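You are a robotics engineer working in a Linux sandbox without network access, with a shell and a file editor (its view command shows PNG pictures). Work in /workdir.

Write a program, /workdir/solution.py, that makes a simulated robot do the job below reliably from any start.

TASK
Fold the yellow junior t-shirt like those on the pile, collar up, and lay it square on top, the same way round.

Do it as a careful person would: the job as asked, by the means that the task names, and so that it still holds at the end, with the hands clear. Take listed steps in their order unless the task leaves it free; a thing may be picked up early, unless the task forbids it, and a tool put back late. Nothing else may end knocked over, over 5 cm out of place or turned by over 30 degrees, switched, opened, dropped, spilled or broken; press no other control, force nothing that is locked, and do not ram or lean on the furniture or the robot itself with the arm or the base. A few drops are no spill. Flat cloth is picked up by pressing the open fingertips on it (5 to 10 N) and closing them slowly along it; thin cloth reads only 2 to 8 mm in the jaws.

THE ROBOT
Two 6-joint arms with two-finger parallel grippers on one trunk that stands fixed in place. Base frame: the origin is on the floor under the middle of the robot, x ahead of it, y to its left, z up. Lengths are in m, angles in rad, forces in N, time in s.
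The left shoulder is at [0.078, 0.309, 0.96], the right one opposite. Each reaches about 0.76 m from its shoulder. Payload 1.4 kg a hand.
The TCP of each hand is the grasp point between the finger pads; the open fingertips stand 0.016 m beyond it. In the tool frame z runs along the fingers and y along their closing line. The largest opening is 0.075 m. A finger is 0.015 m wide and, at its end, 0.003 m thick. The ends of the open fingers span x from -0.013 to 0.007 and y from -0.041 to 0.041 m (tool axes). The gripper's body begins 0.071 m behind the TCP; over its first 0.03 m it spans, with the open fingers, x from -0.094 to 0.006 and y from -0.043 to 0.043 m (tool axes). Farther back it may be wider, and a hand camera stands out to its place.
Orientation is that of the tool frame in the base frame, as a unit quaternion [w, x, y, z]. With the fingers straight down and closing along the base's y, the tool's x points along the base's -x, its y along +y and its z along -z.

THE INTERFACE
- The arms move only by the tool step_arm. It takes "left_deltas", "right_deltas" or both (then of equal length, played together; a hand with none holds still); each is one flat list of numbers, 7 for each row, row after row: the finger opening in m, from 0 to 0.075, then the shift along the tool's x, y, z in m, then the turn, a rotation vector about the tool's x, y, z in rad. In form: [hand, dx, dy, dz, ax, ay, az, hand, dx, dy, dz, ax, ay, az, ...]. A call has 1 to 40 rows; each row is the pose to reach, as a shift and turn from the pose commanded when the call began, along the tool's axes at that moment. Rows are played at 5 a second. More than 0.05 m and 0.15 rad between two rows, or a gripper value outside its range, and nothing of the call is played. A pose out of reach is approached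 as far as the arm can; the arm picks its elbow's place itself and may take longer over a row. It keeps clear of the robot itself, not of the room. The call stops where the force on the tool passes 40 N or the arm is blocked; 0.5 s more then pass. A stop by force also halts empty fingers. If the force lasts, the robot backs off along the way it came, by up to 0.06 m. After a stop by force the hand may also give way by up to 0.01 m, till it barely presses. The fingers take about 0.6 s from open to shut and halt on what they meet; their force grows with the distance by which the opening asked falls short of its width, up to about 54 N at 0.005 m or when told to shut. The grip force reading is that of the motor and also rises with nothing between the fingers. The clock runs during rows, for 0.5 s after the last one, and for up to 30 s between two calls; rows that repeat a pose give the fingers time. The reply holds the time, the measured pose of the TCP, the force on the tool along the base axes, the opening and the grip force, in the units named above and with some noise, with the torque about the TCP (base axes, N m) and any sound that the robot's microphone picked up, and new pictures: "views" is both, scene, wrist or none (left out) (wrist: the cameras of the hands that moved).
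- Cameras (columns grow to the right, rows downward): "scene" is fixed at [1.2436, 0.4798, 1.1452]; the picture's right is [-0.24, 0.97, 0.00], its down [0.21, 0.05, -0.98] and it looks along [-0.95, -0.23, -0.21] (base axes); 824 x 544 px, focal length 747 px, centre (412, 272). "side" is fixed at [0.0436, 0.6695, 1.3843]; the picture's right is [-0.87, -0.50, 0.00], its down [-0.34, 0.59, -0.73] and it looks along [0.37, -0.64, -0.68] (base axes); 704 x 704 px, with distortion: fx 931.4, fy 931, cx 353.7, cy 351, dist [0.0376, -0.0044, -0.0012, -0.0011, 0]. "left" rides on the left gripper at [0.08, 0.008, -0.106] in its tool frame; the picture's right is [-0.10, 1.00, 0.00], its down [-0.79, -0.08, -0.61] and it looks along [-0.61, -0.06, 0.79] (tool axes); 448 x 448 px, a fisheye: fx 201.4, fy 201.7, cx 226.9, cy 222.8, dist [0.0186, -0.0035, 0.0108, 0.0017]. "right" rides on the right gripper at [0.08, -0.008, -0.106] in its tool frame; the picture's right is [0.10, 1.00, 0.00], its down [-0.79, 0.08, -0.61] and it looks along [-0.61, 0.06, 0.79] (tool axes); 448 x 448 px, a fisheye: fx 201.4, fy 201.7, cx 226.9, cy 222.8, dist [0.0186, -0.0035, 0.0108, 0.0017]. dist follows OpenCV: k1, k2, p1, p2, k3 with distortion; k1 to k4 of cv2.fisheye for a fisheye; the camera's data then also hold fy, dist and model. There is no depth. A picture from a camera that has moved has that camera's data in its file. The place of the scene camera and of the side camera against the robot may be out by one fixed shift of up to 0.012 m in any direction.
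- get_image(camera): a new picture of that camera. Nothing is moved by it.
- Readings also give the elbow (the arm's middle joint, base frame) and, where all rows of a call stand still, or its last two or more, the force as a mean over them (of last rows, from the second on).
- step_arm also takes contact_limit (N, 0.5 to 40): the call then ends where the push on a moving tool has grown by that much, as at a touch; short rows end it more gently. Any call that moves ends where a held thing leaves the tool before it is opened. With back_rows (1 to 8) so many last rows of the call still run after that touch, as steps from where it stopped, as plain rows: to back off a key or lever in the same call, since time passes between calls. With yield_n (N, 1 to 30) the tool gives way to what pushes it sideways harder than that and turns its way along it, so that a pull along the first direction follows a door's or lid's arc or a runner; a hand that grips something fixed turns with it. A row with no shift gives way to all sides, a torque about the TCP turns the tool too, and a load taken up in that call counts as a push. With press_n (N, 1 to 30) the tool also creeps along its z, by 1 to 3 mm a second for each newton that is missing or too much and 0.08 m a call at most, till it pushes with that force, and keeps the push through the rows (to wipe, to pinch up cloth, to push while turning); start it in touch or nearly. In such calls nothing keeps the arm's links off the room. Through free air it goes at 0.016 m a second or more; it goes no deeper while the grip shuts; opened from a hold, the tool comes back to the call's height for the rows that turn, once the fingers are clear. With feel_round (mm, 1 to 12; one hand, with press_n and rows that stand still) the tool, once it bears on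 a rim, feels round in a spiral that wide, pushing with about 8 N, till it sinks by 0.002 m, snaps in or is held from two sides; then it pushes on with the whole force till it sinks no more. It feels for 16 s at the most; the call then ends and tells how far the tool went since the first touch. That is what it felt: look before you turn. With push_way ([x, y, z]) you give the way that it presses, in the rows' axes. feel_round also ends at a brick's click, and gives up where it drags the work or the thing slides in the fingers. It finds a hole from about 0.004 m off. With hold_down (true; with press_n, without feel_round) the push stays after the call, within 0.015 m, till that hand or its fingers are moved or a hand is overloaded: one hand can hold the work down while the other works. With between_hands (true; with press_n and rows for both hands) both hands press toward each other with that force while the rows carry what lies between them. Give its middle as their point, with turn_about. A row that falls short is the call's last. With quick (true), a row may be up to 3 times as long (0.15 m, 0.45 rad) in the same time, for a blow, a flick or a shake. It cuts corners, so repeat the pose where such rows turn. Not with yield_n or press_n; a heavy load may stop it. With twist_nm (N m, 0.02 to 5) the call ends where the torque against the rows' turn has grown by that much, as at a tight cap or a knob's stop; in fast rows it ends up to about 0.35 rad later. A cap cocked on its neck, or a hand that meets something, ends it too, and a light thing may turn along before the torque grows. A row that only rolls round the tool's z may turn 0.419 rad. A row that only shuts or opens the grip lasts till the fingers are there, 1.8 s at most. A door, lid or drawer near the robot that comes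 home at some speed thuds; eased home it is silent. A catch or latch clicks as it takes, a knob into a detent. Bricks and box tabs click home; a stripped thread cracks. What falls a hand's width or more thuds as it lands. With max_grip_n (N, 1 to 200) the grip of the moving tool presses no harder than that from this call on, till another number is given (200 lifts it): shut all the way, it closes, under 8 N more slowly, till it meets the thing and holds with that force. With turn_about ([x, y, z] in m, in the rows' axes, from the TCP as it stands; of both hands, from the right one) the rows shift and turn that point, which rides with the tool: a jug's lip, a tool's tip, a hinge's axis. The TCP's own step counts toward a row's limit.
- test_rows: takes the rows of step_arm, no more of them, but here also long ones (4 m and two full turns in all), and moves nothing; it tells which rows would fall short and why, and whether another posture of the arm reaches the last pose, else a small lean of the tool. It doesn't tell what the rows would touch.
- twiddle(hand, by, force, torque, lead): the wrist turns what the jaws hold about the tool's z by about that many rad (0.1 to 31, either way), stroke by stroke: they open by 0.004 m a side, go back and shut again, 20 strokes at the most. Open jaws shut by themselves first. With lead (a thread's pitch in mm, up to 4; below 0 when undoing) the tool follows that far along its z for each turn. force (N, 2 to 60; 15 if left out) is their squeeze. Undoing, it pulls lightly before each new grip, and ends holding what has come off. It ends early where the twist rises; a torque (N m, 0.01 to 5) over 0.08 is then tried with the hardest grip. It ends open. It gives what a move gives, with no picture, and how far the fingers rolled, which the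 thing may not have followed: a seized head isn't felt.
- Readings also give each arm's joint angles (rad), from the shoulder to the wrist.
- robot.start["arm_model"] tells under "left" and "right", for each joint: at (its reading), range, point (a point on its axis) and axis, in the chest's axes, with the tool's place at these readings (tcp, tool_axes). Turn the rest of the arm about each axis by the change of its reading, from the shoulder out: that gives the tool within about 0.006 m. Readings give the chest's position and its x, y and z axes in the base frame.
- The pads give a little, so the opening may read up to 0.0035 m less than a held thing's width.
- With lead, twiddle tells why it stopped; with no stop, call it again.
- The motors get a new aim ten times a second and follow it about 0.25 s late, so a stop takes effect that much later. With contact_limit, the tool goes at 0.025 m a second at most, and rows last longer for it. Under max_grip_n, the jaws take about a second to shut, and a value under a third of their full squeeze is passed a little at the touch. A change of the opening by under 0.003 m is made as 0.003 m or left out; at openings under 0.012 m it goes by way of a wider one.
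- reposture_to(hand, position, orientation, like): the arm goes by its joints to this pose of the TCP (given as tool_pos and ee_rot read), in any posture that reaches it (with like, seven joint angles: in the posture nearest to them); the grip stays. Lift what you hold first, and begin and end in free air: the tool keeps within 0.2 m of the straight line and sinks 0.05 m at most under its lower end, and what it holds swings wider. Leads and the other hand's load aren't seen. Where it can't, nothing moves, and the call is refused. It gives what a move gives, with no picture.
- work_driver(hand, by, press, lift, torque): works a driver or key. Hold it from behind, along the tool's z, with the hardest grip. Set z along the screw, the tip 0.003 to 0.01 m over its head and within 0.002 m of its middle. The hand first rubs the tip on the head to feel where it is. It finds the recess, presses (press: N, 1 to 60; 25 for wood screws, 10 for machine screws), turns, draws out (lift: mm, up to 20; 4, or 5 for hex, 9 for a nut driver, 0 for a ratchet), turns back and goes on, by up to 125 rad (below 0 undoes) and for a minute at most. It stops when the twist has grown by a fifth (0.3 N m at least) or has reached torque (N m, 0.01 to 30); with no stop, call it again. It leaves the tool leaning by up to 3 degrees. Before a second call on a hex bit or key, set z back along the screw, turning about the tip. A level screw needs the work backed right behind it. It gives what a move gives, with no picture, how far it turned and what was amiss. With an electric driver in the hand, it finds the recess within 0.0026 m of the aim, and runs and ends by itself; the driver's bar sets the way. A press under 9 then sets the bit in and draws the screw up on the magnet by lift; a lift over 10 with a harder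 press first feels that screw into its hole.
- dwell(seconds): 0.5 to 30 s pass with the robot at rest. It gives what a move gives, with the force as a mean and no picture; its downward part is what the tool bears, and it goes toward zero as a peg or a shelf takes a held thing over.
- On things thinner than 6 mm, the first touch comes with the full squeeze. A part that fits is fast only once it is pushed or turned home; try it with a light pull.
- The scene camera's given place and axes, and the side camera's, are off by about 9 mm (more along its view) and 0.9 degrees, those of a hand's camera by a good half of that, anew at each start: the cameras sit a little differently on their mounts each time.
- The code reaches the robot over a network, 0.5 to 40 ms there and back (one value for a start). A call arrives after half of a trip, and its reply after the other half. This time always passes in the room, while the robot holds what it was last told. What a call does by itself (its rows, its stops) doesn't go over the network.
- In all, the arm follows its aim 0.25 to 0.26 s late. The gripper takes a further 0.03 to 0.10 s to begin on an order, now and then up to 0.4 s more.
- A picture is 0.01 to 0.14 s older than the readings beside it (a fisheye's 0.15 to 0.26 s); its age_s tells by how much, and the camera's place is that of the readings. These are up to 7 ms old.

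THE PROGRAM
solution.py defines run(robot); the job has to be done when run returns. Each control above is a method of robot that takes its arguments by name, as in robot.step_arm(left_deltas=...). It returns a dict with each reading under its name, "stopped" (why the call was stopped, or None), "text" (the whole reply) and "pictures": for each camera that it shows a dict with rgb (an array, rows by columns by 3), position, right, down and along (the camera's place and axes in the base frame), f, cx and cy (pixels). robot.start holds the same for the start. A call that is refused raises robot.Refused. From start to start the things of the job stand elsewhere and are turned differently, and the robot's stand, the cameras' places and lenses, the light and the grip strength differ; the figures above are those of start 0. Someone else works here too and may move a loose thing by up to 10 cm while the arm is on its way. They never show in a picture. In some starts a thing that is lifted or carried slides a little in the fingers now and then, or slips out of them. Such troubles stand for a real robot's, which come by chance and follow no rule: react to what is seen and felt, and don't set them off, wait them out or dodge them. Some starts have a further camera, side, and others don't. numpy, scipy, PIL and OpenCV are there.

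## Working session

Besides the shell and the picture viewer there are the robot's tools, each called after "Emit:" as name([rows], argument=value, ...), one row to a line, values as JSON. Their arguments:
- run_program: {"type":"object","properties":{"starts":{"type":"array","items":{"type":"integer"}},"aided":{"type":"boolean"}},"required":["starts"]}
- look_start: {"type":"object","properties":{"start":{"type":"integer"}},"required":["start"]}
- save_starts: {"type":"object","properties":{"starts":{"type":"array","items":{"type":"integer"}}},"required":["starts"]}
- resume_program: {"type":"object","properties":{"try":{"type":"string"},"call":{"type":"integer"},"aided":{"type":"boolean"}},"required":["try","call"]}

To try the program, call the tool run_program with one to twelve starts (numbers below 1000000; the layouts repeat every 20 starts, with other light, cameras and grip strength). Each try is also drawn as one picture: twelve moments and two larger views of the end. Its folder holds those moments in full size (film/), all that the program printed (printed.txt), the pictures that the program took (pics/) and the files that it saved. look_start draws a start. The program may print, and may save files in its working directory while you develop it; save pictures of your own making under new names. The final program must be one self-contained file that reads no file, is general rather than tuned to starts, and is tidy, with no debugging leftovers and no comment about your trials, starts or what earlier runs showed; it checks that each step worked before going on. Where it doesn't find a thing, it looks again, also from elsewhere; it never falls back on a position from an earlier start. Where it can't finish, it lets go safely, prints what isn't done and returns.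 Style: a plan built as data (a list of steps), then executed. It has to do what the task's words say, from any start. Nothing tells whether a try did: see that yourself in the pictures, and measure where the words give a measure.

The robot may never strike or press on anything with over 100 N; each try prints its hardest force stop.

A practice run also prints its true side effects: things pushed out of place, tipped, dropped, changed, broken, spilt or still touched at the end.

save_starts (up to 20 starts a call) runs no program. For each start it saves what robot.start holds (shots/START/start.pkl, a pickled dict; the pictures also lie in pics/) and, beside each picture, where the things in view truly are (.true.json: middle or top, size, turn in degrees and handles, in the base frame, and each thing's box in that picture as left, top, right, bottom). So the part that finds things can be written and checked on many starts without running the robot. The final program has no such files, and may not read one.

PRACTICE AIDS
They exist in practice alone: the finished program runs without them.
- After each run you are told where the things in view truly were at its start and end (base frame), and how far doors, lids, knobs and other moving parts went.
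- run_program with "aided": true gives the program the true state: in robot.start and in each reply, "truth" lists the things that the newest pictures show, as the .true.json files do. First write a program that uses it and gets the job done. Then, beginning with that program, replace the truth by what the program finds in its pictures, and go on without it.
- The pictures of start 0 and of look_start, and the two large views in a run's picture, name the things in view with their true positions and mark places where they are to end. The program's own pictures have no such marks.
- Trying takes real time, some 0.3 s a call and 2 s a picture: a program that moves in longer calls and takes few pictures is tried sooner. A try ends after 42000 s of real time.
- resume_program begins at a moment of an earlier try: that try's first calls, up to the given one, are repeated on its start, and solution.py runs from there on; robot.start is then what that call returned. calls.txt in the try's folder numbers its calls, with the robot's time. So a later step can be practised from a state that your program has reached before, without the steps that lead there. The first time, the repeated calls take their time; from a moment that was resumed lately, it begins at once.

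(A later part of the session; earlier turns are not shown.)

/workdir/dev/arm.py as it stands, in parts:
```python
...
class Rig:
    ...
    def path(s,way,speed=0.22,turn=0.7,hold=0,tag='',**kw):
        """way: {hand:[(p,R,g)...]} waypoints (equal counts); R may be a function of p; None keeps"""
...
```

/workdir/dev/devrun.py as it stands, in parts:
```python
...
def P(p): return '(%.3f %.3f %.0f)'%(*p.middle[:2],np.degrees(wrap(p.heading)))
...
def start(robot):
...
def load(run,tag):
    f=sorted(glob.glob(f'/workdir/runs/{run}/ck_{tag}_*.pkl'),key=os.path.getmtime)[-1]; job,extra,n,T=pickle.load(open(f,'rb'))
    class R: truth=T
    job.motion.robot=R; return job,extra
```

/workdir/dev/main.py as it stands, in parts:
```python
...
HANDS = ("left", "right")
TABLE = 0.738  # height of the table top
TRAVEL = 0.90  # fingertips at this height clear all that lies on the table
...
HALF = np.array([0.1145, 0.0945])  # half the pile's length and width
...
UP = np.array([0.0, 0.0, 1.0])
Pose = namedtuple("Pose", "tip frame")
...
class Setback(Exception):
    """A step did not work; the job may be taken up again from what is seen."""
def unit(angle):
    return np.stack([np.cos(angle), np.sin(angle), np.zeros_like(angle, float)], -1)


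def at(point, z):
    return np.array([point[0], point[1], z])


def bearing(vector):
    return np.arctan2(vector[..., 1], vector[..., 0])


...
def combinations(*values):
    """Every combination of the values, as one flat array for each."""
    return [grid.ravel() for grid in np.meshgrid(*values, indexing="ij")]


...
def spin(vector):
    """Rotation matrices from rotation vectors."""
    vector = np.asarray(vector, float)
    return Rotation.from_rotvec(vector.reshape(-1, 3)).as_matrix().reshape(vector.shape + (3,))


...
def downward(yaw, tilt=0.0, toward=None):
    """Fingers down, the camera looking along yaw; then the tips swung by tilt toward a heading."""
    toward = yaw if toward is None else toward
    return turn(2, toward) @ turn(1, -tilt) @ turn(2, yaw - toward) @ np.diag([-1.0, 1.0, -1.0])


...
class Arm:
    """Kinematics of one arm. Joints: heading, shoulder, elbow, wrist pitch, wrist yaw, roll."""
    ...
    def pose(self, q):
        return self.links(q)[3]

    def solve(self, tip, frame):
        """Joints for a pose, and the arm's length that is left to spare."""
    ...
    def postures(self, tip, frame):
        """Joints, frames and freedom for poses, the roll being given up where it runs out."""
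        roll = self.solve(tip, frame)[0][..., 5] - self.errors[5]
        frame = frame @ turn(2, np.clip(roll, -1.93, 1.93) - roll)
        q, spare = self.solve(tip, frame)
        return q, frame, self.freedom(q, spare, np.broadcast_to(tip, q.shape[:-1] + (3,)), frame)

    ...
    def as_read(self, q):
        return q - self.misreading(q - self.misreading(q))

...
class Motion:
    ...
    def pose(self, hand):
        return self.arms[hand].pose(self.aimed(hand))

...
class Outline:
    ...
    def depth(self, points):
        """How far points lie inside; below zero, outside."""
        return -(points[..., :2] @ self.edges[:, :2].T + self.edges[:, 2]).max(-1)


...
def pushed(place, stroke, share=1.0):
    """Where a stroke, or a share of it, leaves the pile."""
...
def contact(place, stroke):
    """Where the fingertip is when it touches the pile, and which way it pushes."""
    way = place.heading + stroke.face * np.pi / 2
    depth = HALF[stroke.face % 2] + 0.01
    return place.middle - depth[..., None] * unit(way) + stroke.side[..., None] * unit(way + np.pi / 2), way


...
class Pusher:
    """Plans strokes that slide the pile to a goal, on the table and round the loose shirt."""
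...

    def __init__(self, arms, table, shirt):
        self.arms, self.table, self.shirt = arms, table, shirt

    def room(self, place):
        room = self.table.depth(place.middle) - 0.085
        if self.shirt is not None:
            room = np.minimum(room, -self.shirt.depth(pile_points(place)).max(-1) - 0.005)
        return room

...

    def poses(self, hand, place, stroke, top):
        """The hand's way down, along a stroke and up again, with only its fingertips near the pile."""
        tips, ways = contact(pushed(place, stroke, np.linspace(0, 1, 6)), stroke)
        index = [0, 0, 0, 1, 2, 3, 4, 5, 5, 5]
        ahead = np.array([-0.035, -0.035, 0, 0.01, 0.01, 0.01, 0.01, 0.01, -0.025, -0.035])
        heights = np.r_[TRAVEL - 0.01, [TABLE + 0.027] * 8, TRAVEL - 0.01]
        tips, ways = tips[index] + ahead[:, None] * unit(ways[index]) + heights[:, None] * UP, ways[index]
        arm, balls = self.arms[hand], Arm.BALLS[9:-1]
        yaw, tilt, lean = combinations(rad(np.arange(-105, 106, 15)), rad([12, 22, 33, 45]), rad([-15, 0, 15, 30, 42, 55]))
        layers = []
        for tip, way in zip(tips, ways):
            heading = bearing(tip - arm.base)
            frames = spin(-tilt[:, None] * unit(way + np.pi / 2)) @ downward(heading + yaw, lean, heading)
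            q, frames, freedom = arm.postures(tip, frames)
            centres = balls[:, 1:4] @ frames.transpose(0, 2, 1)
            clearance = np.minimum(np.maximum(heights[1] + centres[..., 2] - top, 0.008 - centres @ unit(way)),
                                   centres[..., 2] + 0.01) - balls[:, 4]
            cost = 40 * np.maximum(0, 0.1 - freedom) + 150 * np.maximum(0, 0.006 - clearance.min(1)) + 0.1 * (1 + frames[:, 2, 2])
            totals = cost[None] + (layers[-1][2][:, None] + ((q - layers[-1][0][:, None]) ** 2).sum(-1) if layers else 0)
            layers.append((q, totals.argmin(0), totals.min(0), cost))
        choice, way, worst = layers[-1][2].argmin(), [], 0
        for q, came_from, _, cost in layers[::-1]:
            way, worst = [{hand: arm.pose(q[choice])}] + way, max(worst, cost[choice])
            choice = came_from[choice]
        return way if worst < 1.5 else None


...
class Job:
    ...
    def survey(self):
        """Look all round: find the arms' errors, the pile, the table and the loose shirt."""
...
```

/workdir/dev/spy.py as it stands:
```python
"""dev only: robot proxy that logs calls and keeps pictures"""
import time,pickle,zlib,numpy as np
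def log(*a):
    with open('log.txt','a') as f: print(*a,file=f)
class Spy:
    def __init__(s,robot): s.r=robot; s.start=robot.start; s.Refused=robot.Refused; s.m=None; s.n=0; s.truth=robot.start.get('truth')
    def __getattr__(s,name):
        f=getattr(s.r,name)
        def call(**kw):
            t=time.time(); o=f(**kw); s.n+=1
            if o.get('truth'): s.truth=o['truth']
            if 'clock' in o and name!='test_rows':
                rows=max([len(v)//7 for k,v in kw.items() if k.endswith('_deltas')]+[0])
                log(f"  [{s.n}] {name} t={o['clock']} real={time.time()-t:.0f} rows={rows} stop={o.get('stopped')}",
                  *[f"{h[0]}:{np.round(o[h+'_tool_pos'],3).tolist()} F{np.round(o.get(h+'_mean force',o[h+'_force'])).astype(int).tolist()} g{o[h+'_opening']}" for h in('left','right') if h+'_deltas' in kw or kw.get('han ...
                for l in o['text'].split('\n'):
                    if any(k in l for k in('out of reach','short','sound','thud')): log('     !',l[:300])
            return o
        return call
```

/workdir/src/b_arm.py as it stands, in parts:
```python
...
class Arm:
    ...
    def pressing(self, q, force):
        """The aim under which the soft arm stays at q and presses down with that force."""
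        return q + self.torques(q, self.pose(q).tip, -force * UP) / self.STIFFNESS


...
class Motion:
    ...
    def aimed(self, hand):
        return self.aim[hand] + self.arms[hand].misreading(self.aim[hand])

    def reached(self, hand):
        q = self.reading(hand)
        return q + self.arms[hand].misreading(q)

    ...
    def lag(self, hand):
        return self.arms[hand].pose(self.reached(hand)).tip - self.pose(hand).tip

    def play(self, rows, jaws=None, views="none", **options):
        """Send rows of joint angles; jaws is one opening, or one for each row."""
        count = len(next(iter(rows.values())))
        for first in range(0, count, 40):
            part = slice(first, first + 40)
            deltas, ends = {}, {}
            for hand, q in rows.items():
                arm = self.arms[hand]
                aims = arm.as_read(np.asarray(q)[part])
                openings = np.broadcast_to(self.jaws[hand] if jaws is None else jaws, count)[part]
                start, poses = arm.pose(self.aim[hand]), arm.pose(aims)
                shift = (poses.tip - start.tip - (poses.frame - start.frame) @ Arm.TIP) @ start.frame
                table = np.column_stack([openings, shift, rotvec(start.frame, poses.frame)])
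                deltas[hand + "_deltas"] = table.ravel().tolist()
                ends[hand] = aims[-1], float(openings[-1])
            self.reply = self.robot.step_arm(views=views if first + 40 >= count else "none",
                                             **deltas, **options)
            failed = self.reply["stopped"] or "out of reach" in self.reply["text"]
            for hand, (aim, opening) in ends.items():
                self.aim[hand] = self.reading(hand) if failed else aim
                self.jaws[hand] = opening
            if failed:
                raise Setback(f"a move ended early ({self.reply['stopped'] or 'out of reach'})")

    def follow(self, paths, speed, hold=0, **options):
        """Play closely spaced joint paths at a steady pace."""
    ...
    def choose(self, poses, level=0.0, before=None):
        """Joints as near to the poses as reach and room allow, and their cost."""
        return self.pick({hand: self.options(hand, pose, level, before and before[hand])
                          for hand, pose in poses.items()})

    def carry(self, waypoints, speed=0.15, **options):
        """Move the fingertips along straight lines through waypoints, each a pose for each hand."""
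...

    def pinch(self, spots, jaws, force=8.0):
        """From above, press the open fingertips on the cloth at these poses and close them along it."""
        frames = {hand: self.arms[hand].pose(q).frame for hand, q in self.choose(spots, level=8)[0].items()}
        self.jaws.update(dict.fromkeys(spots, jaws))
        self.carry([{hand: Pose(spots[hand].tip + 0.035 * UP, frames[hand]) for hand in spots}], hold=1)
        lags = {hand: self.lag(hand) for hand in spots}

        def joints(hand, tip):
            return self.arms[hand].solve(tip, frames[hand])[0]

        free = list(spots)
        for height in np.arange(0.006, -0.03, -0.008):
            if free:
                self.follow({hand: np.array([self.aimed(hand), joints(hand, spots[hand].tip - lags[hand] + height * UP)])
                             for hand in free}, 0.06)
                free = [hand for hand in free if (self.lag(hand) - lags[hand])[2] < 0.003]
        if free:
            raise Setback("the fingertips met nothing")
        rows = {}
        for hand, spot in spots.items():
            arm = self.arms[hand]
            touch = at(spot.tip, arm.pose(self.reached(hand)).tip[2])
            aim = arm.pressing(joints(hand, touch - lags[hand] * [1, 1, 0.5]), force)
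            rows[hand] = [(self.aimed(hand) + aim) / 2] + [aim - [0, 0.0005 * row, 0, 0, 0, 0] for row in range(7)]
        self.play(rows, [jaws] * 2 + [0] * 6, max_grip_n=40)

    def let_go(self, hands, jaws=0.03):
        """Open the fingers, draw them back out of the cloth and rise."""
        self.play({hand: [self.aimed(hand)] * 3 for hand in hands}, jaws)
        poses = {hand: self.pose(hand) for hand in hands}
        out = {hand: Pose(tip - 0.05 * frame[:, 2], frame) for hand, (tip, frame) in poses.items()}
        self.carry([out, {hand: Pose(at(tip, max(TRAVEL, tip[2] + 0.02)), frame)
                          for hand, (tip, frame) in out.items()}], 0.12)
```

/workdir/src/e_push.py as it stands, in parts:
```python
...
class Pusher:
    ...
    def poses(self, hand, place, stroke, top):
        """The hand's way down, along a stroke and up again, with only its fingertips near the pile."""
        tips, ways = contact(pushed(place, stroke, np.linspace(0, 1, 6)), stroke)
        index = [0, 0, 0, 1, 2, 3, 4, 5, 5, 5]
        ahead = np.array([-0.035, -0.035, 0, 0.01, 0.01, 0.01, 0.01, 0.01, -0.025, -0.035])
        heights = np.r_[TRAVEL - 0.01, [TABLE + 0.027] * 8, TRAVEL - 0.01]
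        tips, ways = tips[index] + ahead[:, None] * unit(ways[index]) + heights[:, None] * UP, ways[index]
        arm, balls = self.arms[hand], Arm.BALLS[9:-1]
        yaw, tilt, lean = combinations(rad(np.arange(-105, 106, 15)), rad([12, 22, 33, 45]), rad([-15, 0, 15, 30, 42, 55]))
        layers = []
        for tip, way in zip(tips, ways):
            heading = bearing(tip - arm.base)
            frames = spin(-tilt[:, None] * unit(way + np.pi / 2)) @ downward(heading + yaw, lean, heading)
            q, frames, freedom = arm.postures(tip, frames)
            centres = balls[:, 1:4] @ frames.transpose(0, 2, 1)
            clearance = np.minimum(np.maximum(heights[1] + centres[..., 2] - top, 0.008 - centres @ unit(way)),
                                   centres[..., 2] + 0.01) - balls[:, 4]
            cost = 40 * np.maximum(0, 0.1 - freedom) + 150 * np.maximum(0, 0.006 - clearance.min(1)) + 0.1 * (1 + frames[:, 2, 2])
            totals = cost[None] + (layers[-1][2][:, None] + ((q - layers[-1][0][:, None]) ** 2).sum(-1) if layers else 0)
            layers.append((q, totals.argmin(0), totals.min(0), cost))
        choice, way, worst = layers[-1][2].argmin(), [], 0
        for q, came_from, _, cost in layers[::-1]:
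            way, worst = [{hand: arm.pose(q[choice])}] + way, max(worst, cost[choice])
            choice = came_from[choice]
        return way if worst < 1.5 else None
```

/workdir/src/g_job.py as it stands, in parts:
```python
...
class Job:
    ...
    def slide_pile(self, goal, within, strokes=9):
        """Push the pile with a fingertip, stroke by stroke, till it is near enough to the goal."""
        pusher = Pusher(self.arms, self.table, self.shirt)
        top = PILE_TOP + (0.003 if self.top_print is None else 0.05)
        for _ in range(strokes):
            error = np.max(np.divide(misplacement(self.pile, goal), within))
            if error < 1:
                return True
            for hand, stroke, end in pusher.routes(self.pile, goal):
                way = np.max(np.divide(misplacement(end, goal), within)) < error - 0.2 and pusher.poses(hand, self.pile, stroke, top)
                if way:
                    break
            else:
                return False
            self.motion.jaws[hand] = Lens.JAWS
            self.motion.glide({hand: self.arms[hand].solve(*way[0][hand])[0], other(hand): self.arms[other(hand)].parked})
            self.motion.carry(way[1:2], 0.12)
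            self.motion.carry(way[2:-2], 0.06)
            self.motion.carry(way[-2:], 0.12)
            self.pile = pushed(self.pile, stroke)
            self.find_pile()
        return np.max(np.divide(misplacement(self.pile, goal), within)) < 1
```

View /workdir/runs/058_start16/film.png

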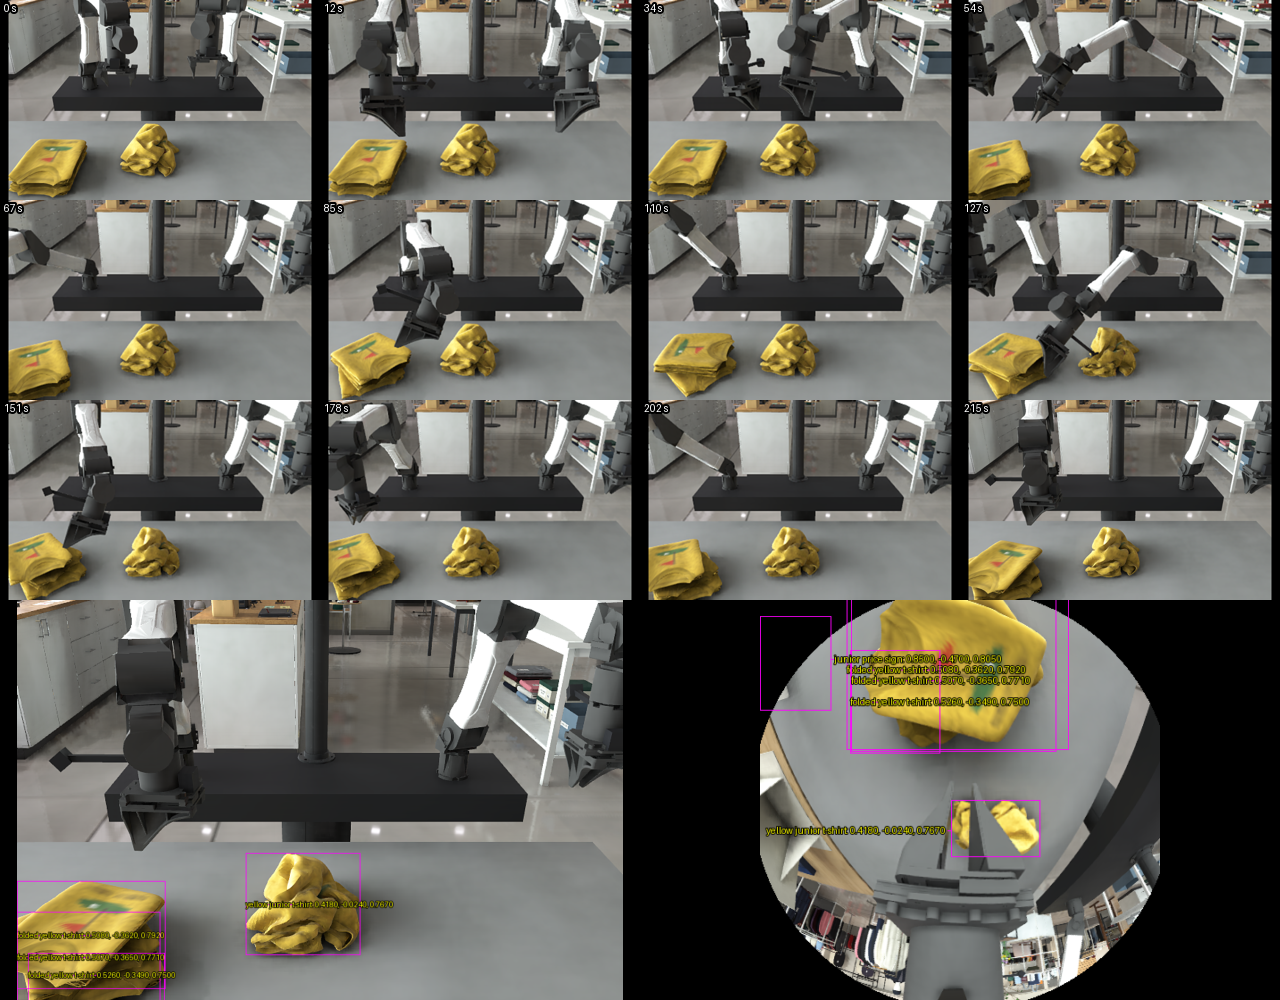

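```bash
cd /workdir; cat dev/t_plan.py; cat dev/build.py; cat dev/surv.py; python3 - <<'E'
import sys; sys.path.insert(0,'dev')
from devrun import *
for s in (16,13,18,2,7,1,10,19):
    job,_=load(f'058_start{s}','heap')
    o=[]
    for h in HANDS:
        a=job.arms[h]; q=a.solve(np.array([.45,-.3 if h=='right' else -.15,.77]),downward(0,.4))[0]
        o.append(a.pose(q).tip-a.pose(a.as_read(q)).tip)
    print(s,o)
    if s==16: print(job.motion.robot.truth)
E
```

```text
from surv import *
class M(Motion):
    def __init__(s,arms): s.arms=arms; s.aim={h:arms[h].parked for h in HANDS}
P=lambda p:'(%.2f %.2f %d)'%(*p.middle[:2],np.degrees(p.heading))
for s in map(int,sys.argv[1:]):
    C,sh,pl=survey(s); m=M(C.arms); pile=Place(at(pl['centre'],0),rad(pl['yaw']+90)); T=find_table(C.views,pile.middle)
    t=time.time(); A,B,c=folding_sites(m,T,pile); t=time.time()-t
    heap=Outline(np.array(sh['centre'])+.115*unit(np.arange(12)*np.pi/6))
    out=f'{s} pile {P(pile)} A {P(A)} B {P(B)} cost {c:.2f} {t:.0f}s'
    for name,ob,a,b,top in(('heap',heap,pile,B,.805),('free',None,pile,B,.805),('back',None,B,pile,.85)):
        pu=Pusher(C.arms,T,ob); p=a; L=[]
        for k in range(6):
            d,an=misplacement(p,b)
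            if d<.02 and an<.12: break
            t=time.time(); R=pu.routes(p,b); t=time.time()-t
            if not R: break
            h,st,e=R[0]; cost=pu.poses(h,p,st,top)[1]; L.append('%s%d:%.2f(%.1f)'%(h[0],st.face,st.distance,cost)); p=pushed(p,st)
        d,an=misplacement(p,b); out+=f'\n     {name} {" ".join(L)} left {d:.3f} {np.degrees(an):.0f}'
    print(out,flush=True)
"""join src/*.py into dev/main.py"""
import glob
s='\n\n'.join(open(f).read() for f in sorted(glob.glob('/workdir/src/*.py')))
open('/workdir/dev/main.py','w').write(s)
import sys,glob,pickle,time; sys.path.insert(0,'/workdir/dev')
from main import *
from geo import sheet
np.set_printoptions(precision=2,suppress=True,linewidth=200)
def survey(s,keep=None):
    D,T=pickle.load(open(glob.glob(f'/workdir/runs/05[67]_start{s}/survey.pkl')[0],'rb'))
    arms={h:Arm(h) for h in HANDS}; C=Calibration(arms); L={}
    for i,(h,c,q) in enumerate(D):
        if keep and i//2 not in keep: continue
        c['rgb']=cv2.imdecode(c['rgb'],1); L.setdefault(h,None); L[h]=L[h] or Lens(c,arms[h].pose(q[h])); C.add(View(h,L[h],c['rgb'],q,arms),True)
    C.fit()
    sh=[t for t in T if t['name'].startswith('yellow')][0]; pl=sorted([t for t in T if t['name'].startswith('folded')],key=lambda t:-t['centre'][2])[0]
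    return C,sh,pl
if __name__=='__main__':
    t=time.time(); C,sh,pl=survey(int(sys.argv[1])); print(time.time()-t,len(C.links))
    ims=[]
    for v in C.views:
        im=v.rgb.copy(); im[~v.clear]=im[~v.clear]*.6+[0,0,100]
        for m,c in((v.yellow,(255,0,255)),(v.red,(0,255,255)),(v.green,(255,255,255))): im[m&~ndimage.binary_erosion(m)]=c
        ims.append(im)
    sheet(ims,5,'/workdir/v/s.png',380)
16 [array([ 0.004, -0.011,  0.008]), array([-0.01 , -0.   , -0.007])]
[{'name': 'yellow junior t-shirt', 'centre': [0.409, -0.032, 0.77], 'corners': [[0.378, 0.072, 0.745], [0.313, -0.045, 0.755], [0.479, -0.121, 0.75], [0.514, 0.02, 0.747]], 'top_z': 0.843, 'own_corners': [[0.375, -0.045, 0.742], [0.421, -0.053, 0.742], [0.47, -0.1, 0.741], [0.378, 0.058, 0.741]], 'lies_open': 0.21, 'neck': [0.466, 0.0, 0.741]}, {'name': 'folded yellow t-shirt', 'centre': [0.485, -0.338, 0.792], 'size': [0.189, 0.229, 0.021], 'yaw': -94.0, 'tilt': 0, 'foot_top_z': [0.782, 0.802]}, {'name': 'folded yellow t-shirt', 'centre': [0.484, -0.34, 0.771], 'size': [0.189, 0.229, 0.021], 'yaw': -92.0, 'tilt': 0, 'foot_top_z': [0.758, 0.783]}, {'name': 'folded yellow t-shirt', 'centre': [0.49, -0.347, 0.75], 'size': [0.189, 0.229, 0.021], 'yaw': -95.0, 'tilt': 0, 'foot_top_z': [0.738, 0.762]}]
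13 [array([-0.   , -0.002,  0.001]), array([-0.002,  0.002,  0.   ])]
18 [array([-0.003,  0.01 , -0.008]), array([-0.002, -0.001, -0.005])]
2 [array([ 0.008, -0.013,  0.007]), array([-0.01 ,  0.001, -0.006])]
7 [array([-0.008,  0.013, -0.015]), array([-0.003, -0.   ,  0.   ])]
1 [array([ 0.007, -0.01 ,  0.008]), array([-0.003, -0.001, -0.005])]
10 [array([-0.016,  0.015, -0.018]), array([-0.001,  0.003,  0.   ])]
19 [array([ 0.006, -0.008,  0.006]), array([-0.003,  0.002, -0.004])]
```

```bash
cd /workdir
python3 - <<'E'
import re
p='/workdir/src/b_arm.py'; s=open(p).read()
i=s.index('    def pinch(self'); j=s.index('    def let_go')
s=s[:i]+'''    def touch(self, spots):
        """Lower the fingertips till they meet what lies at these poses; gives how they trailed in the air."""
        self.carry([{hand: Pose(tip + 0.03 * UP, frame) for hand, (tip, frame) in spots.items()}], 0.12, hold=1)
        lags = {hand: self.lag(hand) for hand in spots}
        free = dict(spots)
        for height in np.arange(0.002, -0.035, -0.008):
            self.follow({hand: np.array([self.aimed(hand), self.arms[hand].solve(tip - lags[hand] + height * UP, frame)[0]])
                         for hand, (tip, frame) in free.items()}, 0.06)
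            free = {hand: spot for hand, spot in free.items() if (self.lag(hand) - lags[hand])[2] < 0.004}
            if not free:
                return lags
        raise Setback("the fingertips met nothing")

    def pinch(self, spots, jaws, force=8.0):
        """From above, press the open fingertips on the cloth at these poses and close them along it."""
        spots = {hand: self.arms[hand].pose(q) for hand, q in self.choose(spots, level=8)[0].items()}
        self.jaws.update(dict.fromkeys(spots, jaws))
        lags = self.touch(spots)
        rows = {}
        for hand, (tip, frame) in spots.items():
            arm = self.arms[hand]
            aim = arm.pressing(arm.solve(at(tip, self.height(hand)) - lags[hand] * [1, 1, 0.5], frame)[0], force)
            rows[hand] = [(self.aimed(hand) + aim) / 2] + [aim - [0, 0.0005 * row, 0, 0, 0, 0] for row in range(7)]
        self.play(rows, [jaws] * 2 + [0] * 6, max_grip_n=40)

'''+s[j:]
s=s.replace('''    def play(self, rows''','''    def height(self, hand):
        return self.arms[hand].pose(self.reached(hand)).tip[2]

    def play(self, rows''')
open(p,'w').write(s)
p='/workdir/src/e_push.py'; s=open(p).read()
s=s.replace("[TABLE + 0.027] * 8","[TABLE + 0.004] * 8").replace("centres[..., 2] + 0.01) - balls","centres[..., 2] + 0.002) - balls")
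open(p,'w').write(s)
p='/workdir/src/g_job.py'; s=open(p).read()
s=s.replace('''            self.motion.carry(way[1:2], 0.12)
            self.motion.carry(way[2:-2], 0.06)
''','''            self.motion.touch(way[1])
            raised = (self.motion.height(hand) - TABLE) * UP
            way = [{hand: Pose(poses[hand].tip + raised, poses[hand].frame)} for poses in way]
            self.motion.carry(way[1:-2], 0.06)
''')
open(p,'w').write(s)
E
python3 dev/build.py
cat > solution.py <<'E'
import sys; sys.path.insert(0,'/workdir/dev')
from devrun import *
def layers(job): return ' '.join('(%.3f %.3f %.0f)'%(*t['centre'][:2],(t['yaw']+270)%360-180) for t in sorted([t for t in job.motion.robot.truth if t['name'].startswith('folded')],key=lambda t:-t['centre'][2]))
def run(robot):
    job,_=start(robot); m=job.motion
    log('layers',layers(job))
    fp=job.find_pile
    def find(**k):
        e=job.pile; fp(**k); log('  expected',P(e),'seen',P(job.pile),'true',layers(job))
    job.find_pile=find
    pl=m.play
    def play(rows,*a,**k):
        pl(rows,*a,**k)
        for h in rows:
            if m.height(h)<.8: log('      %s z aim %.3f reached %.3f'%(h,m.pose(h).tip[2],m.height(h)),'lag',m.lag(h))
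    m.play=play
    log('to B',job.slide_pile(job.pile_site,(.02,.12),5))
    log('home',job.slide_pile(job.home,(.015,.12),5))
E
cat runs/058_start16/calls.txt | head -12
```

```text
1 1.6 s step_arm
2 5.4 s step_arm
3 8.9 s step_arm
4 12.3 s step_arm
5 16.5 s step_arm
6 21.9 s step_arm
7 25.7 s step_arm
8 33.6 s step_arm
9 38.5 s step_arm
10 47.3 s step_arm
11 49.0 s step_arm
12 51.8 s step_arm
```

```bash
cd /workdir; python3 - <<'E'
s=open('solution.py').read()
s=s.replace("    log('layers',layers(job))\n","    if job.pile is None: job.survey()\n    log('layers',layers(job))\n")
open('solution.py','w').write(s)
E
```

```text
(no output)
```

Emit:
run_program(starts=[13,2,7,19], aided=true)

```text
start 13: the program ran to its end; ended at 217 s after 69 calls; force stops 0; side effects: junior pile was pushed out of place; picture: runs/059_start13/film.png
truly, at the start (base frame, m): yellow junior t-shirt middle [0.534, 0.145, 0.77], its own corners (two of the hem, then the upper outer ends) [[0.498, 0.152, 0.742], [0.533, 0.12, 0.742], [0.55, 0.055, 0.741], [0.555, 0.238, 0.741]], the middle of its top edge [0.599, 0.142, 0.741], 20% lying open; folded yellow t-shirt middle [0.504, -0.154, 0.792], turned -104.0 degrees; folded yellow t-shirt middle [0.502, -0.159, 0.771], turned -103.0 degrees; folded yellow t-shirt middle [0.507, -0.164, 0.75], turned -105.0 degrees
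truly, at the end (base frame, m): yellow junior t-shirt middle [0.534, 0.145, 0.77], its own corners (two of the hem, then the upper outer ends) [[0.498, 0.152, 0.742], [0.533, 0.12, 0.742], [0.55, 0.055, 0.741], [0.555, 0.238, 0.741]], the middle of its top edge [0.599, 0.142, 0.741], 20% lying open; folded yellow t-shirt middle [0.494, -0.167, 0.792], turned -88.0 degrees; folded yellow t-shirt middle [0.509, -0.158, 0.771], turned -62.0 degrees; folded yellow t-shirt middle [0.482, -0.162, 0.75], turned -86.0 degrees

start 2: the program ran to its end; ended at 217 s after 74 calls; force stops 0; side effects: junior pile was pushed out of place; picture: runs/059_start2/film.png
truly, at the start (base frame, m): yellow junior t-shirt middle [0.389, 0.029, 0.77], its own corners (two of the hem, then the upper outer ends) [[0.353, 0.024, 0.742], [0.397, 0.006, 0.742], [0.436, -0.049, 0.741], [0.376, 0.124, 0.741]], the middle of its top edge [0.451, 0.051, 0.741], 20% lying open; folded yellow t-shirt middle [0.436, -0.319, 0.792], turned -114.0 degrees; folded yellow t-shirt middle [0.433, -0.317, 0.771], turned -113.0 degrees; folded yellow t-shirt middle [0.436, -0.323, 0.75], turned -115.0 degrees
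truly, at the end (base frame, m): yellow junior t-shirt middle [0.389, 0.029, 0.77], its own corners (two of the hem, then the upper outer ends) [[0.353, 0.024, 0.742], [0.397, 0.006, 0.742], [0.436, -0.049, 0.741], [0.376, 0.124, 0.741]], the middle of its top edge [0.451, 0.051, 0.741], 20% lying open; folded yellow t-shirt middle [0.411, -0.327, 0.789], turned -107.0 degrees; folded yellow t-shirt middle [0.512, -0.245, 0.75], turned -59.0 degrees; folded yellow t-shirt middle [0.426, -0.347, 0.761], turned -98.0 degrees

start 7: the program crashed; ended at 158 s after 55 calls; force stops 0; side effects: junior pile was pushed out of place; picture: runs/059_start7/film.png
truly, at the start (base frame, m): yellow junior t-shirt middle [0.558, 0.028, 0.77], its own corners (two of the hem, then the upper outer ends) [[0.527, 0.009, 0.742], [0.574, 0.01, 0.742], [0.632, -0.026, 0.741], [0.509, 0.11, 0.741]], the middle of its top edge [0.606, 0.072, 0.741], 20% lying open; folded yellow t-shirt middle [0.557, -0.33, 0.792], turned -103.0 degrees
truly, at the end (base frame, m): yellow junior t-shirt middle [0.556, 0.028, 0.767], its own corners (two of the hem, then the upper outer ends) [[0.527, 0.009, 0.742], [0.574, 0.01, 0.742], [0.632, -0.026, 0.741], [0.509, 0.11, 0.741]], the middle of its top edge [0.606, 0.072, 0.741], 21% lying open; folded yellow t-shirt middle [0.447, -0.358, 0.792], turned -61.0 degrees; folded yellow t-shirt middle [0.45, -0.335, 0.771], turned -35.0 degrees; folded yellow t-shirt middle [0.457, -0.328, 0.75], turned -35.0 degrees
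Traceback (most recent call last):
  File "solution.py", line 19, in run
    log('home',job.slide_pile(job.home,(.015,.12),5))
               ~~~~~~~~~~~~~~^^^^^^^^^^^^^^^^^^^^^^^
  File "/workdir/dev/main.py", line 1085, in slide_pile
    self.motion.touch(way[1])
    ~~~~~~~~~~~~~~~~~^^^^^^^^
  File "/workdir/dev/main.py", line 393, in touch
    raise Setback("the fingertips met nothing")
main.Setback: the fingertips met nothing

start 19: the program ran to its end; ended at 221 s after 78 calls; force stops 0; side effects: none; picture: runs/059_start19/film.png
truly, at the start (base frame, m): yellow junior t-shirt middle [0.517, -0.099, 0.77], its own corners (two of the hem, then the upper outer ends) [[0.482, -0.091, 0.742], [0.516, -0.123, 0.742], [0.53, -0.19, 0.741], [0.541, -0.007, 0.741]], the middle of its top edge [0.582, -0.103, 0.741], 21% lying open; folded yellow t-shirt middle [0.451, -0.468, 0.792], turned -118.0 degrees; folded yellow t-shirt middle [0.447, -0.463, 0.771], turned -116.0 degrees; folded yellow t-shirt middle [0.45, -0.472, 0.75], turned -119.0 degrees
truly, at the end (base frame, m): yellow junior t-shirt middle [0.519, -0.1, 0.765], its own corners (two of the hem, then the upper outer ends) [[0.482, -0.091, 0.742], [0.516, -0.124, 0.741], [0.549, -0.192, 0.741], [0.541, -0.007, 0.741]], the middle of its top edge [0.582, -0.102, 0.742], 21% lying open; folded yellow t-shirt middle [0.451, -0.487, 0.792], turned -139.0 degrees; folded yellow t-shirt middle [0.447, -0.482, 0.771], turned -136.0 degrees; folded yellow t-shirt middle [0.434, -0.471, 0.75], turned -140.0 degrees
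```

```bash
cd /workdir; for s in 13 2; do echo == $s; grep -v 'step_arm' runs/059_start$s/log.txt | cut -c1-200 | awk '/z aim/{printf "%s:%s/%s ",$1,$4,$6; next}{print ""; print}'; done
```

```text
== 13

layers (0.504 -0.154 -14) (0.502 -0.159 -13) (0.507 -0.164 -15)
left:0.772/0.781 left:0.735/0.743 left:0.727/0.743 left:0.747/0.752 
  expected (0.499 -0.249 36) seen (0.509 -0.217 42) true (0.507 -0.220 43) (0.504 -0.224 44) (0.512 -0.189 9)
left:0.772/0.780 left:0.736/0.747 left:0.728/0.746 left:0.750/0.754 
  expected (0.435 -0.320 80) seen (0.496 -0.277 60) true (0.496 -0.283 61) (0.492 -0.287 62) (0.490 -0.263 27)
right:0.772/0.781 right:0.735/0.746 right:0.727/0.743 right:0.747/0.741 
  expected (0.432 -0.358 72) seen (0.433 -0.381 75) true (0.435 -0.385 75) (0.439 -0.387 76) (0.421 -0.367 42)
right:0.772/0.776 right:0.740/0.749 right:0.753/0.747 
  expected (0.435 -0.320 80) seen (0.430 -0.312 84) true (0.432 -0.320 85) (0.435 -0.321 86) (0.418 -0.332 50)

to B True
left:0.772/0.783 left:0.733/0.746 left:0.725/0.746 left:0.750/0.761 
  expected (0.526 -0.340 35) seen (0.459 -0.349 51) true (0.457 -0.352 51) (0.441 -0.324 83) (0.420 -0.333 49)
right:0.772/0.776 right:0.740/0.743 right:0.732/0.742 right:0.746/0.742 
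  expected (0.497 -0.300 25) seen (0.513 -0.285 19) true (0.513 -0.293 19) (0.508 -0.260 50) (0.491 -0.259 19)
right:0.772/0.776 right:0.740/0.747 right:0.732/0.741 right:0.745/0.741 
  expected (0.503 -0.149 -13) seen (0.526 -0.162 -23) true (0.520 -0.161 -23) (0.537 -0.132 13) (0.503 -0.155 -11)
left:0.772/0.782 left:0.734/0.765 left:0.769/0.774 
  expected (0.508 -0.187 -20) seen (0.492 -0.219 -27) true (0.487 -0.217 -27) (0.506 -0.189 8) (0.471 -0.198 -16)
right:0.772/0.776 right:0.740/0.747 right:0.732/0.739 right:0.724/0.739 right:0.743/0.747 
  expected (0.503 -0.149 -13) seen (0.499 -0.167 2) true (0.494 -0.167 2) (0.509 -0.158 28) (0.482 -0.162 4)

home False
== 2

layers (0.436 -0.319 -24) (0.433 -0.317 -23) (0.436 -0.323 -25)
right:0.772/0.776 right:0.740/0.746 right:0.732/0.740 right:0.744/0.749 
  expected (0.454 -0.223 25) seen (0.431 -0.249 41) true (0.440 -0.253 42) (0.443 -0.261 33) (0.452 -0.267 27)
right:0.772/0.775 right:0.741/0.744 right:0.733/0.739 right:0.725/0.739 right:0.743/0.743 
  expected (0.484 -0.217 49) seen (0.487 -0.204 51) true (0.495 -0.209 51) (0.499 -0.215 43) (0.507 -0.220 37)
left:0.772/0.778 left:0.738/0.750 left:0.754/0.756 
  expected (0.435 -0.320 80) seen (0.466 -0.288 97) true (0.475 -0.290 97) (0.482 -0.288 89) (0.504 -0.227 41)
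right:0.772/0.776 right:0.740/0.745 right:0.732/0.740 right:0.724/0.739 right:0.743/0.740 
  expected (0.458 -0.258 85) seen (0.463 -0.259 81) true (0.473 -0.263 81) (0.481 -0.268 76) (0.507 -0.218 34)
left:0.772/0.777 left:0.739/0.766 left:0.770/0.778 
  expected (0.438 -0.315 79) seen (0.453 -0.316 81) true (0.461 -0.319 82) (0.470 -0.319 76) (0.504 -0.244 33)

to B True
right:0.772/0.777 right:0.739/0.760 right:0.764/0.771 
  expected (0.386 -0.447 17) seen (0.411 -0.357 33) true (0.420 -0.358 31) (0.438 -0.358 39) (0.505 -0.250 32)
right:0.772/0.775 right:0.741/0.759 right:0.763/0.765 
  expected (0.450 -0.405 16) seen (0.431 -0.405 1) true (0.437 -0.405 3) (0.456 -0.404 12) (0.508 -0.257 32)
right:0.772/0.777 right:0.739/0.744 right:0.731/0.740 right:0.744/0.741 
  expected (0.430 -0.320 -24) seen (0.442 -0.336 -61) true (0.451 -0.334 -60) (0.451 -0.348 -48) (0.513 -0.248 31)
right:0.772/0.763 right:0.753/0.764 right:0.768/0.762 
  expected (0.383 -0.355 -55) seen (0.390 -0.365 -52) true (0.397 -0.362 -51) (0.403 -0.375 -39) (0.511 -0.248 31)
right:0.772/0.774 right:0.742/0.745 right:0.734/0.740 right:0.744/0.747 
  expected (0.431 -0.321 -28) seen (0.403 -0.326 -18) true (0.411 -0.327 -17) (0.426 -0.347 -8) (0.512 -0.245 31)

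home False
```

```bash
cd /workdir; for s in 7 19; do echo == $s; grep -v 'step_arm' runs/059_start$s/log.txt | cut -c1-200 | awk '/z aim/{printf "%s:%s/%s ",$1,$4,$6; next}{print ""; print}'; done
```

```text
== 7

layers (0.557 -0.330 -13) (0.555 -0.336 -12) (0.559 -0.341 -15)
right:0.772/0.778 right:0.738/0.749 right:0.753/0.746 
  expected (0.532 -0.388 -8) seen (0.544 -0.387 -1) true (0.542 -0.385 0) (0.544 -0.385 1) (0.547 -0.389 -2)
right:0.772/0.780 right:0.736/0.748 right:0.752/0.751 
  expected (0.521 -0.329 17) seen (0.521 -0.334 28) true (0.520 -0.336 29) (0.521 -0.344 29) (0.527 -0.343 26)
right:0.772/0.777 right:0.739/0.751 right:0.755/0.758 
  expected (0.432 -0.212 72) seen (0.431 -0.252 94) true (0.435 -0.254 94) (0.440 -0.251 93) (0.444 -0.248 90)
left:0.772/0.776 left:0.740/0.745 left:0.732/0.736 left:0.724/0.735 left:0.739/0.745 
  expected (0.435 -0.320 80) seen (0.428 -0.311 73) true (0.430 -0.313 74) (0.438 -0.316 72) (0.442 -0.308 71)
left:0.772/0.779 left:0.737/0.746 left:0.729/0.738 left:0.721/0.735 left:0.739/0.747 
  expected (0.428 -0.323 75) seen (0.428 -0.309 73) true (0.430 -0.313 74) (0.438 -0.316 72) (0.442 -0.308 71)

to B True
right:0.772/0.774 right:0.742/0.745 right:0.734/0.740 right:0.744/0.751 
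  expected (0.539 -0.401 -0) seen (0.446 -0.357 28) true (0.447 -0.358 29) (0.450 -0.335 55) (0.457 -0.328 55)
right:0.772/0.774 right:0.742/0.745 right:0.734/0.737 right:0.726/0.728 right:0.718/0.720 right:0.710/0.712 == 19

layers (0.451 -0.468 -28) (0.447 -0.463 -26) (0.450 -0.472 -29)
right:0.772/0.776 right:0.740/0.744 right:0.732/0.739 right:0.724/0.738 right:0.742/0.740 
  expected (0.431 -0.494 -13) seen (0.440 -0.488 -12) true (0.443 -0.489 -11) (0.441 -0.494 -11) (0.446 -0.498 -14)
right:0.772/0.777 right:0.739/0.747 right:0.731/0.742 right:0.746/0.740 
  expected (0.414 -0.347 61) seen (0.406 -0.409 80) true (0.410 -0.412 80) (0.415 -0.416 57) (0.439 -0.434 35)
right:0.772/0.776 right:0.740/0.745 right:0.732/0.740 right:0.744/0.740 
  expected (0.435 -0.320 80) seen (0.449 -0.302 74) true (0.452 -0.308 74) (0.458 -0.313 51) (0.480 -0.331 30)
right:0.772/0.774 right:0.742/0.744 right:0.734/0.741 right:0.745/0.742 
  expected (0.477 -0.316 83) seen (0.488 -0.313 86) true (0.491 -0.316 87) (0.496 -0.319 63) (0.517 -0.334 40)
left:0.772/0.777 left:0.739/0.749 left:0.753/0.758 
  expected (0.493 -0.414 128) seen (0.507 -0.344 114) true (0.513 -0.346 114) (0.496 -0.320 64) (0.517 -0.334 41)

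to B False
right:0.772/0.773 right:0.743/0.746 right:0.735/0.740 right:0.727/0.739 right:0.743/0.743 
  expected (0.563 -0.320 85) seen (0.542 -0.348 74) true (0.547 -0.350 75) (0.530 -0.318 45) (0.529 -0.334 34)
right:0.772/0.779 right:0.737/0.743 right:0.729/0.741 right:0.745/0.749 
  expected (0.389 -0.481 37) seen (0.381 -0.477 30) true (0.384 -0.478 31) (0.402 -0.441 1) (0.388 -0.459 -10)
right:0.772/0.775 right:0.741/0.744 right:0.733/0.739 right:0.725/0.739 right:0.743/0.745 
  expected (0.431 -0.567 0) seen (0.369 -0.561 -0) true (0.372 -0.559 0) (0.401 -0.532 -30) (0.387 -0.524 -34)
right:0.772/0.781 right:0.735/0.778 right:0.782/0.784 
  expected (0.376 -0.591 -3) seen (0.366 -0.594 -6) true (0.370 -0.593 -5) (0.401 -0.543 -27) (0.386 -0.535 -31)
right:0.772/0.778 right:0.738/0.747 right:0.730/0.744 right:0.748/0.741 
  expected (0.442 -0.467 -28) seen (0.449 -0.489 -50) true (0.451 -0.487 -49) (0.447 -0.482 -46) (0.434 -0.471 -50)

home False
```

```bash
cd /workdir
python3 - <<'E'
p='/workdir/src/e_push.py'; s=open(p).read()
i=s.index('    def poses(self')
s=s[:i]+'''    def postures(self, hand, tip, way, top):
        """Postures, with their costs, in which the closed fingertips alone touch the pile, and only its lowest shirt."""
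        arm = self.arms[hand]
        heading = bearing(tip - arm.base)
        yaw, tilt, lean = combinations(rad(np.arange(-110, 111, 10)), rad([13, 20, 28, 38]), rad(np.arange(-10, 51, 10)))
        frames = spin(-tilt[:, None] * unit(way + np.pi / 2)) @ downward(heading + yaw, lean, heading)
        ends, body = (points @ frames.transpose(0, 2, 1) for points in (self.FINGERTIPS, self.HAND))
        leading = ends[np.arange(len(ends)), (ends @ unit(way)).argmax(1)]
        lowest = ends[..., 2].min(1)
        q, _ = solved = arm.solve(tip - at(UP, 0) - np.column_stack([leading[:, :2], lowest]), frames)
        freedom = arm.freedom(*solved, arm.pose(q).tip, frames)
        heights = body[..., 2] - lowest[:, None]
        behind = np.minimum(*((leading[:, None] - body) @ unit(way + error) for error in (-0.2, 0.2)))
        clearance = np.minimum(np.maximum(TABLE + heights - top - 0.01, behind - 0.2 * heights), heights - 0.008).min(1)
        fault = 40 * np.maximum(0, 0.08 - freedom) + 300 * np.maximum(0, np.maximum(-clearance, leading[:, 2] - lowest - 0.007))
        return q, fault + 0.2 * (1 + frames[:, 2, 2]) + 30 * np.maximum(0, 0.003 - clearance)

    def poses(self, hand, place, stroke, top):
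        """The hand's way down, along a stroke and up again; None if it has none."""
        tips, ways = contact(pushed(place, stroke, np.linspace(0, 1, 6)), stroke)
        index = [0, 0, 0, 1, 2, 3, 4, 5, 5, 5]
        ahead = np.array([-0.03, -0.03, 0, 0.01, 0.01, 0.01, 0.01, 0.01, -0.02, -0.03])
        heights = np.r_[TRAVEL - 0.01, [TABLE - 0.001] * 8, TRAVEL - 0.01]
        layers = []
        for tip, way in zip(tips[index] + ahead[:, None] * unit(ways[index]) + heights[:, None] * UP, ways[index]):
            q, cost = self.postures(hand, tip, way, top)
            q, cost = q[cost < 0.8], cost[cost < 0.8]
            if not len(q):
                return None
            totals = cost[None] + (layers[-1][2][:, None] + ((q - layers[-1][0][:, None]) ** 2).sum(-1) if layers else 0)
            layers.append((q, totals.argmin(0), totals.min(0)))
        choice, path = layers[-1][2].argmin(), []
        for q, came_from, _ in layers[::-1]:
            path.insert(0, q[choice])
            choice = came_from[choice]
        return np.array(path) if abs(np.diff(path, axis=0)).max() < 0.9 else None
'''
s=s.replace("tip - at(UP, 0) - np.column_stack","tip - np.column_stack")
s=s.replace('''    def __init__(self, arms, table, shirt):''','''    # The corners of the closed fingertips, and the rest of the hand: fingers, body, rail, camera and wrist.
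    FINGERTIPS = np.column_stack(combinations([-0.01, 0.01], [-0.004, 0.004], [0.0]))
    HAND = np.array([(x, side * y, -z) for side in (-1, 1) for x, y, z in [
        *((x, 0.006, z) for z in (0.025, 0.045, 0.065, 0.087) for x in (0.01, -0.01 - 0.93 * z)),
        (0.01, 0.043, 0.087), (-0.091, 0.043, 0.087), (-0.037, 0.068, 0.116), (-0.105, 0, 0.116),
        (0.075, 0.02, 0.1), (0.105, 0.02, 0.125), (-0.041, 0.04, 0.18)]])

    def __init__(self, arms, table, shirt):''')
s=s.replace("depth = HALF[stroke.face % 2] + 0.01\n","depth = HALF[stroke.face % 2]\n")
s=s.replace("""            if self.shirt is not None:
                margins = np.minimum(margins, -self.shirt""","""            margins = np.minimum(margins, self.table.depth(tip - 0.03 * unit(way)) - 0.01)
            if self.shirt is not None:
                margins = np.minimum(margins, -self.shirt""")
open(p,'w').write(s)
E
python3 dev/build.py; cat > /tmp/r.py <<'E'
import sys; sys.path.insert(0,'/workdir/dev')
from main import *
pu=Pusher({h:Arm(h) for h in HANDS},None,None); a=pu.arms['right']
for top in (.805,.85):
  for ang in range(0,181,15):
    ok=[r for r in np.arange(.15,.8,.01) if pu.postures('right',at(a.base+[r,0,0],TABLE),rad(ang),top)[1].min()<.5]
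    q,c=pu.postures('right',at(a.base+[.45,0,0],TABLE),rad(ang),top); f=a.pose(q[c.argmin()]).frame
    print(top,ang,(round(min(ok),2),round(max(ok),2)) if ok else None,'roll',np.degrees(q[c.argmin(),5]).round(),'z',f[:,2].round(2),c.min().round(2))
E
python3 /tmp/r.py
```

```text
0.805 0 (np.float64(0.25), np.float64(0.73)) roll 103.0 z [ 0.47 -0.   -0.88] 0.02
0.805 15 (np.float64(0.24), np.float64(0.74)) roll 82.0 z [ 0.45  0.12 -0.88] 0.02
0.805 30 (np.float64(0.22), np.float64(0.74)) roll 70.0 z [ 0.41  0.23 -0.88] 0.02
0.805 45 (np.float64(0.21), np.float64(0.72)) roll 71.0 z [ 0.41  0.23 -0.88] 0.02
0.805 60 (np.float64(0.2), np.float64(0.68)) roll 37.0 z [ 0.23  0.41 -0.88] 0.02
0.805 75 (np.float64(0.19), np.float64(0.65)) roll 17.0 z [ 0.12  0.45 -0.88] 0.02
0.805 90 (np.float64(0.16), np.float64(0.63)) roll 7.0 z [ 0.    0.47 -0.88] 0.02
0.805 105 (np.float64(0.15), np.float64(0.61)) roll 1.0 z [ 0.05  0.45 -0.89] 0.03
0.805 120 (np.float64(0.15), np.float64(0.52)) roll 1.0 z [ 0.03  0.53 -0.85] 0.04
0.805 135 (np.float64(0.15), np.float64(0.47)) roll 97.0 z [-0.24  0.24 -0.94] 0.08
0.805 150 (np.float64(0.15), np.float64(0.46)) roll 100.0 z [-0.3   0.17 -0.94] 0.15
0.805 165 (np.float64(0.15), np.float64(0.44)) roll 83.0 z [-0.22  0.06 -0.97] 0.75
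0.805 180 (np.float64(0.15), np.float64(0.42)) roll 75.0 z [-0.22  0.   -0.97] 1.04
0.85 0 (np.float64(0.29), np.float64(0.73)) roll 86.0 z [ 0.74 -0.   -0.67] 0.07
0.85 15 (np.float64(0.26), np.float64(0.74)) roll 84.0 z [ 0.68  0.05 -0.74] 0.05
0.85 30 (np.float64(0.24), np.float64(0.73)) roll 67.0 z [ 0.69  0.2  -0.69] 0.06
0.85 45 (np.float64(0.24), np.float64(0.72)) roll 48.0 z [ 0.63  0.29 -0.72] 0.06
0.85 60 (np.float64(0.26), np.float64(0.67)) roll 33.0 z [ 0.47  0.51 -0.72] 0.06
0.85 75 (np.float64(0.22), np.float64(0.63)) roll 11.0 z [ 0.33  0.58 -0.75] 0.05
0.85 90 (np.float64(0.2), np.float64(0.5)) roll 76.0 z [ 0.    0.34 -0.94] 0.09
0.85 105 (np.float64(0.16), np.float64(0.47)) roll 56.0 z [-0.09  0.33 -0.94] 0.11
0.85 120 (np.float64(0.16), np.float64(0.46)) roll 47.0 z [-0.06  0.41 -0.91] 0.35
0.85 135 (np.float64(0.15), np.float64(0.42)) roll 39.0 z [-0.1   0.45 -0.89] 1.95
0.85 150 (np.float64(0.15), np.float64(0.41)) roll 24.0 z [-0.07  0.24 -0.97] 4.65
0.85 165 (np.float64(0.15), np.float64(0.39)) roll 7.0 z [-0.11  0.16 -0.98] 6.17
0.85 180 (np.float64(0.15), np.float64(0.39)) roll 0.0 z [-0.05  0.   -1.  ] 7.5
```

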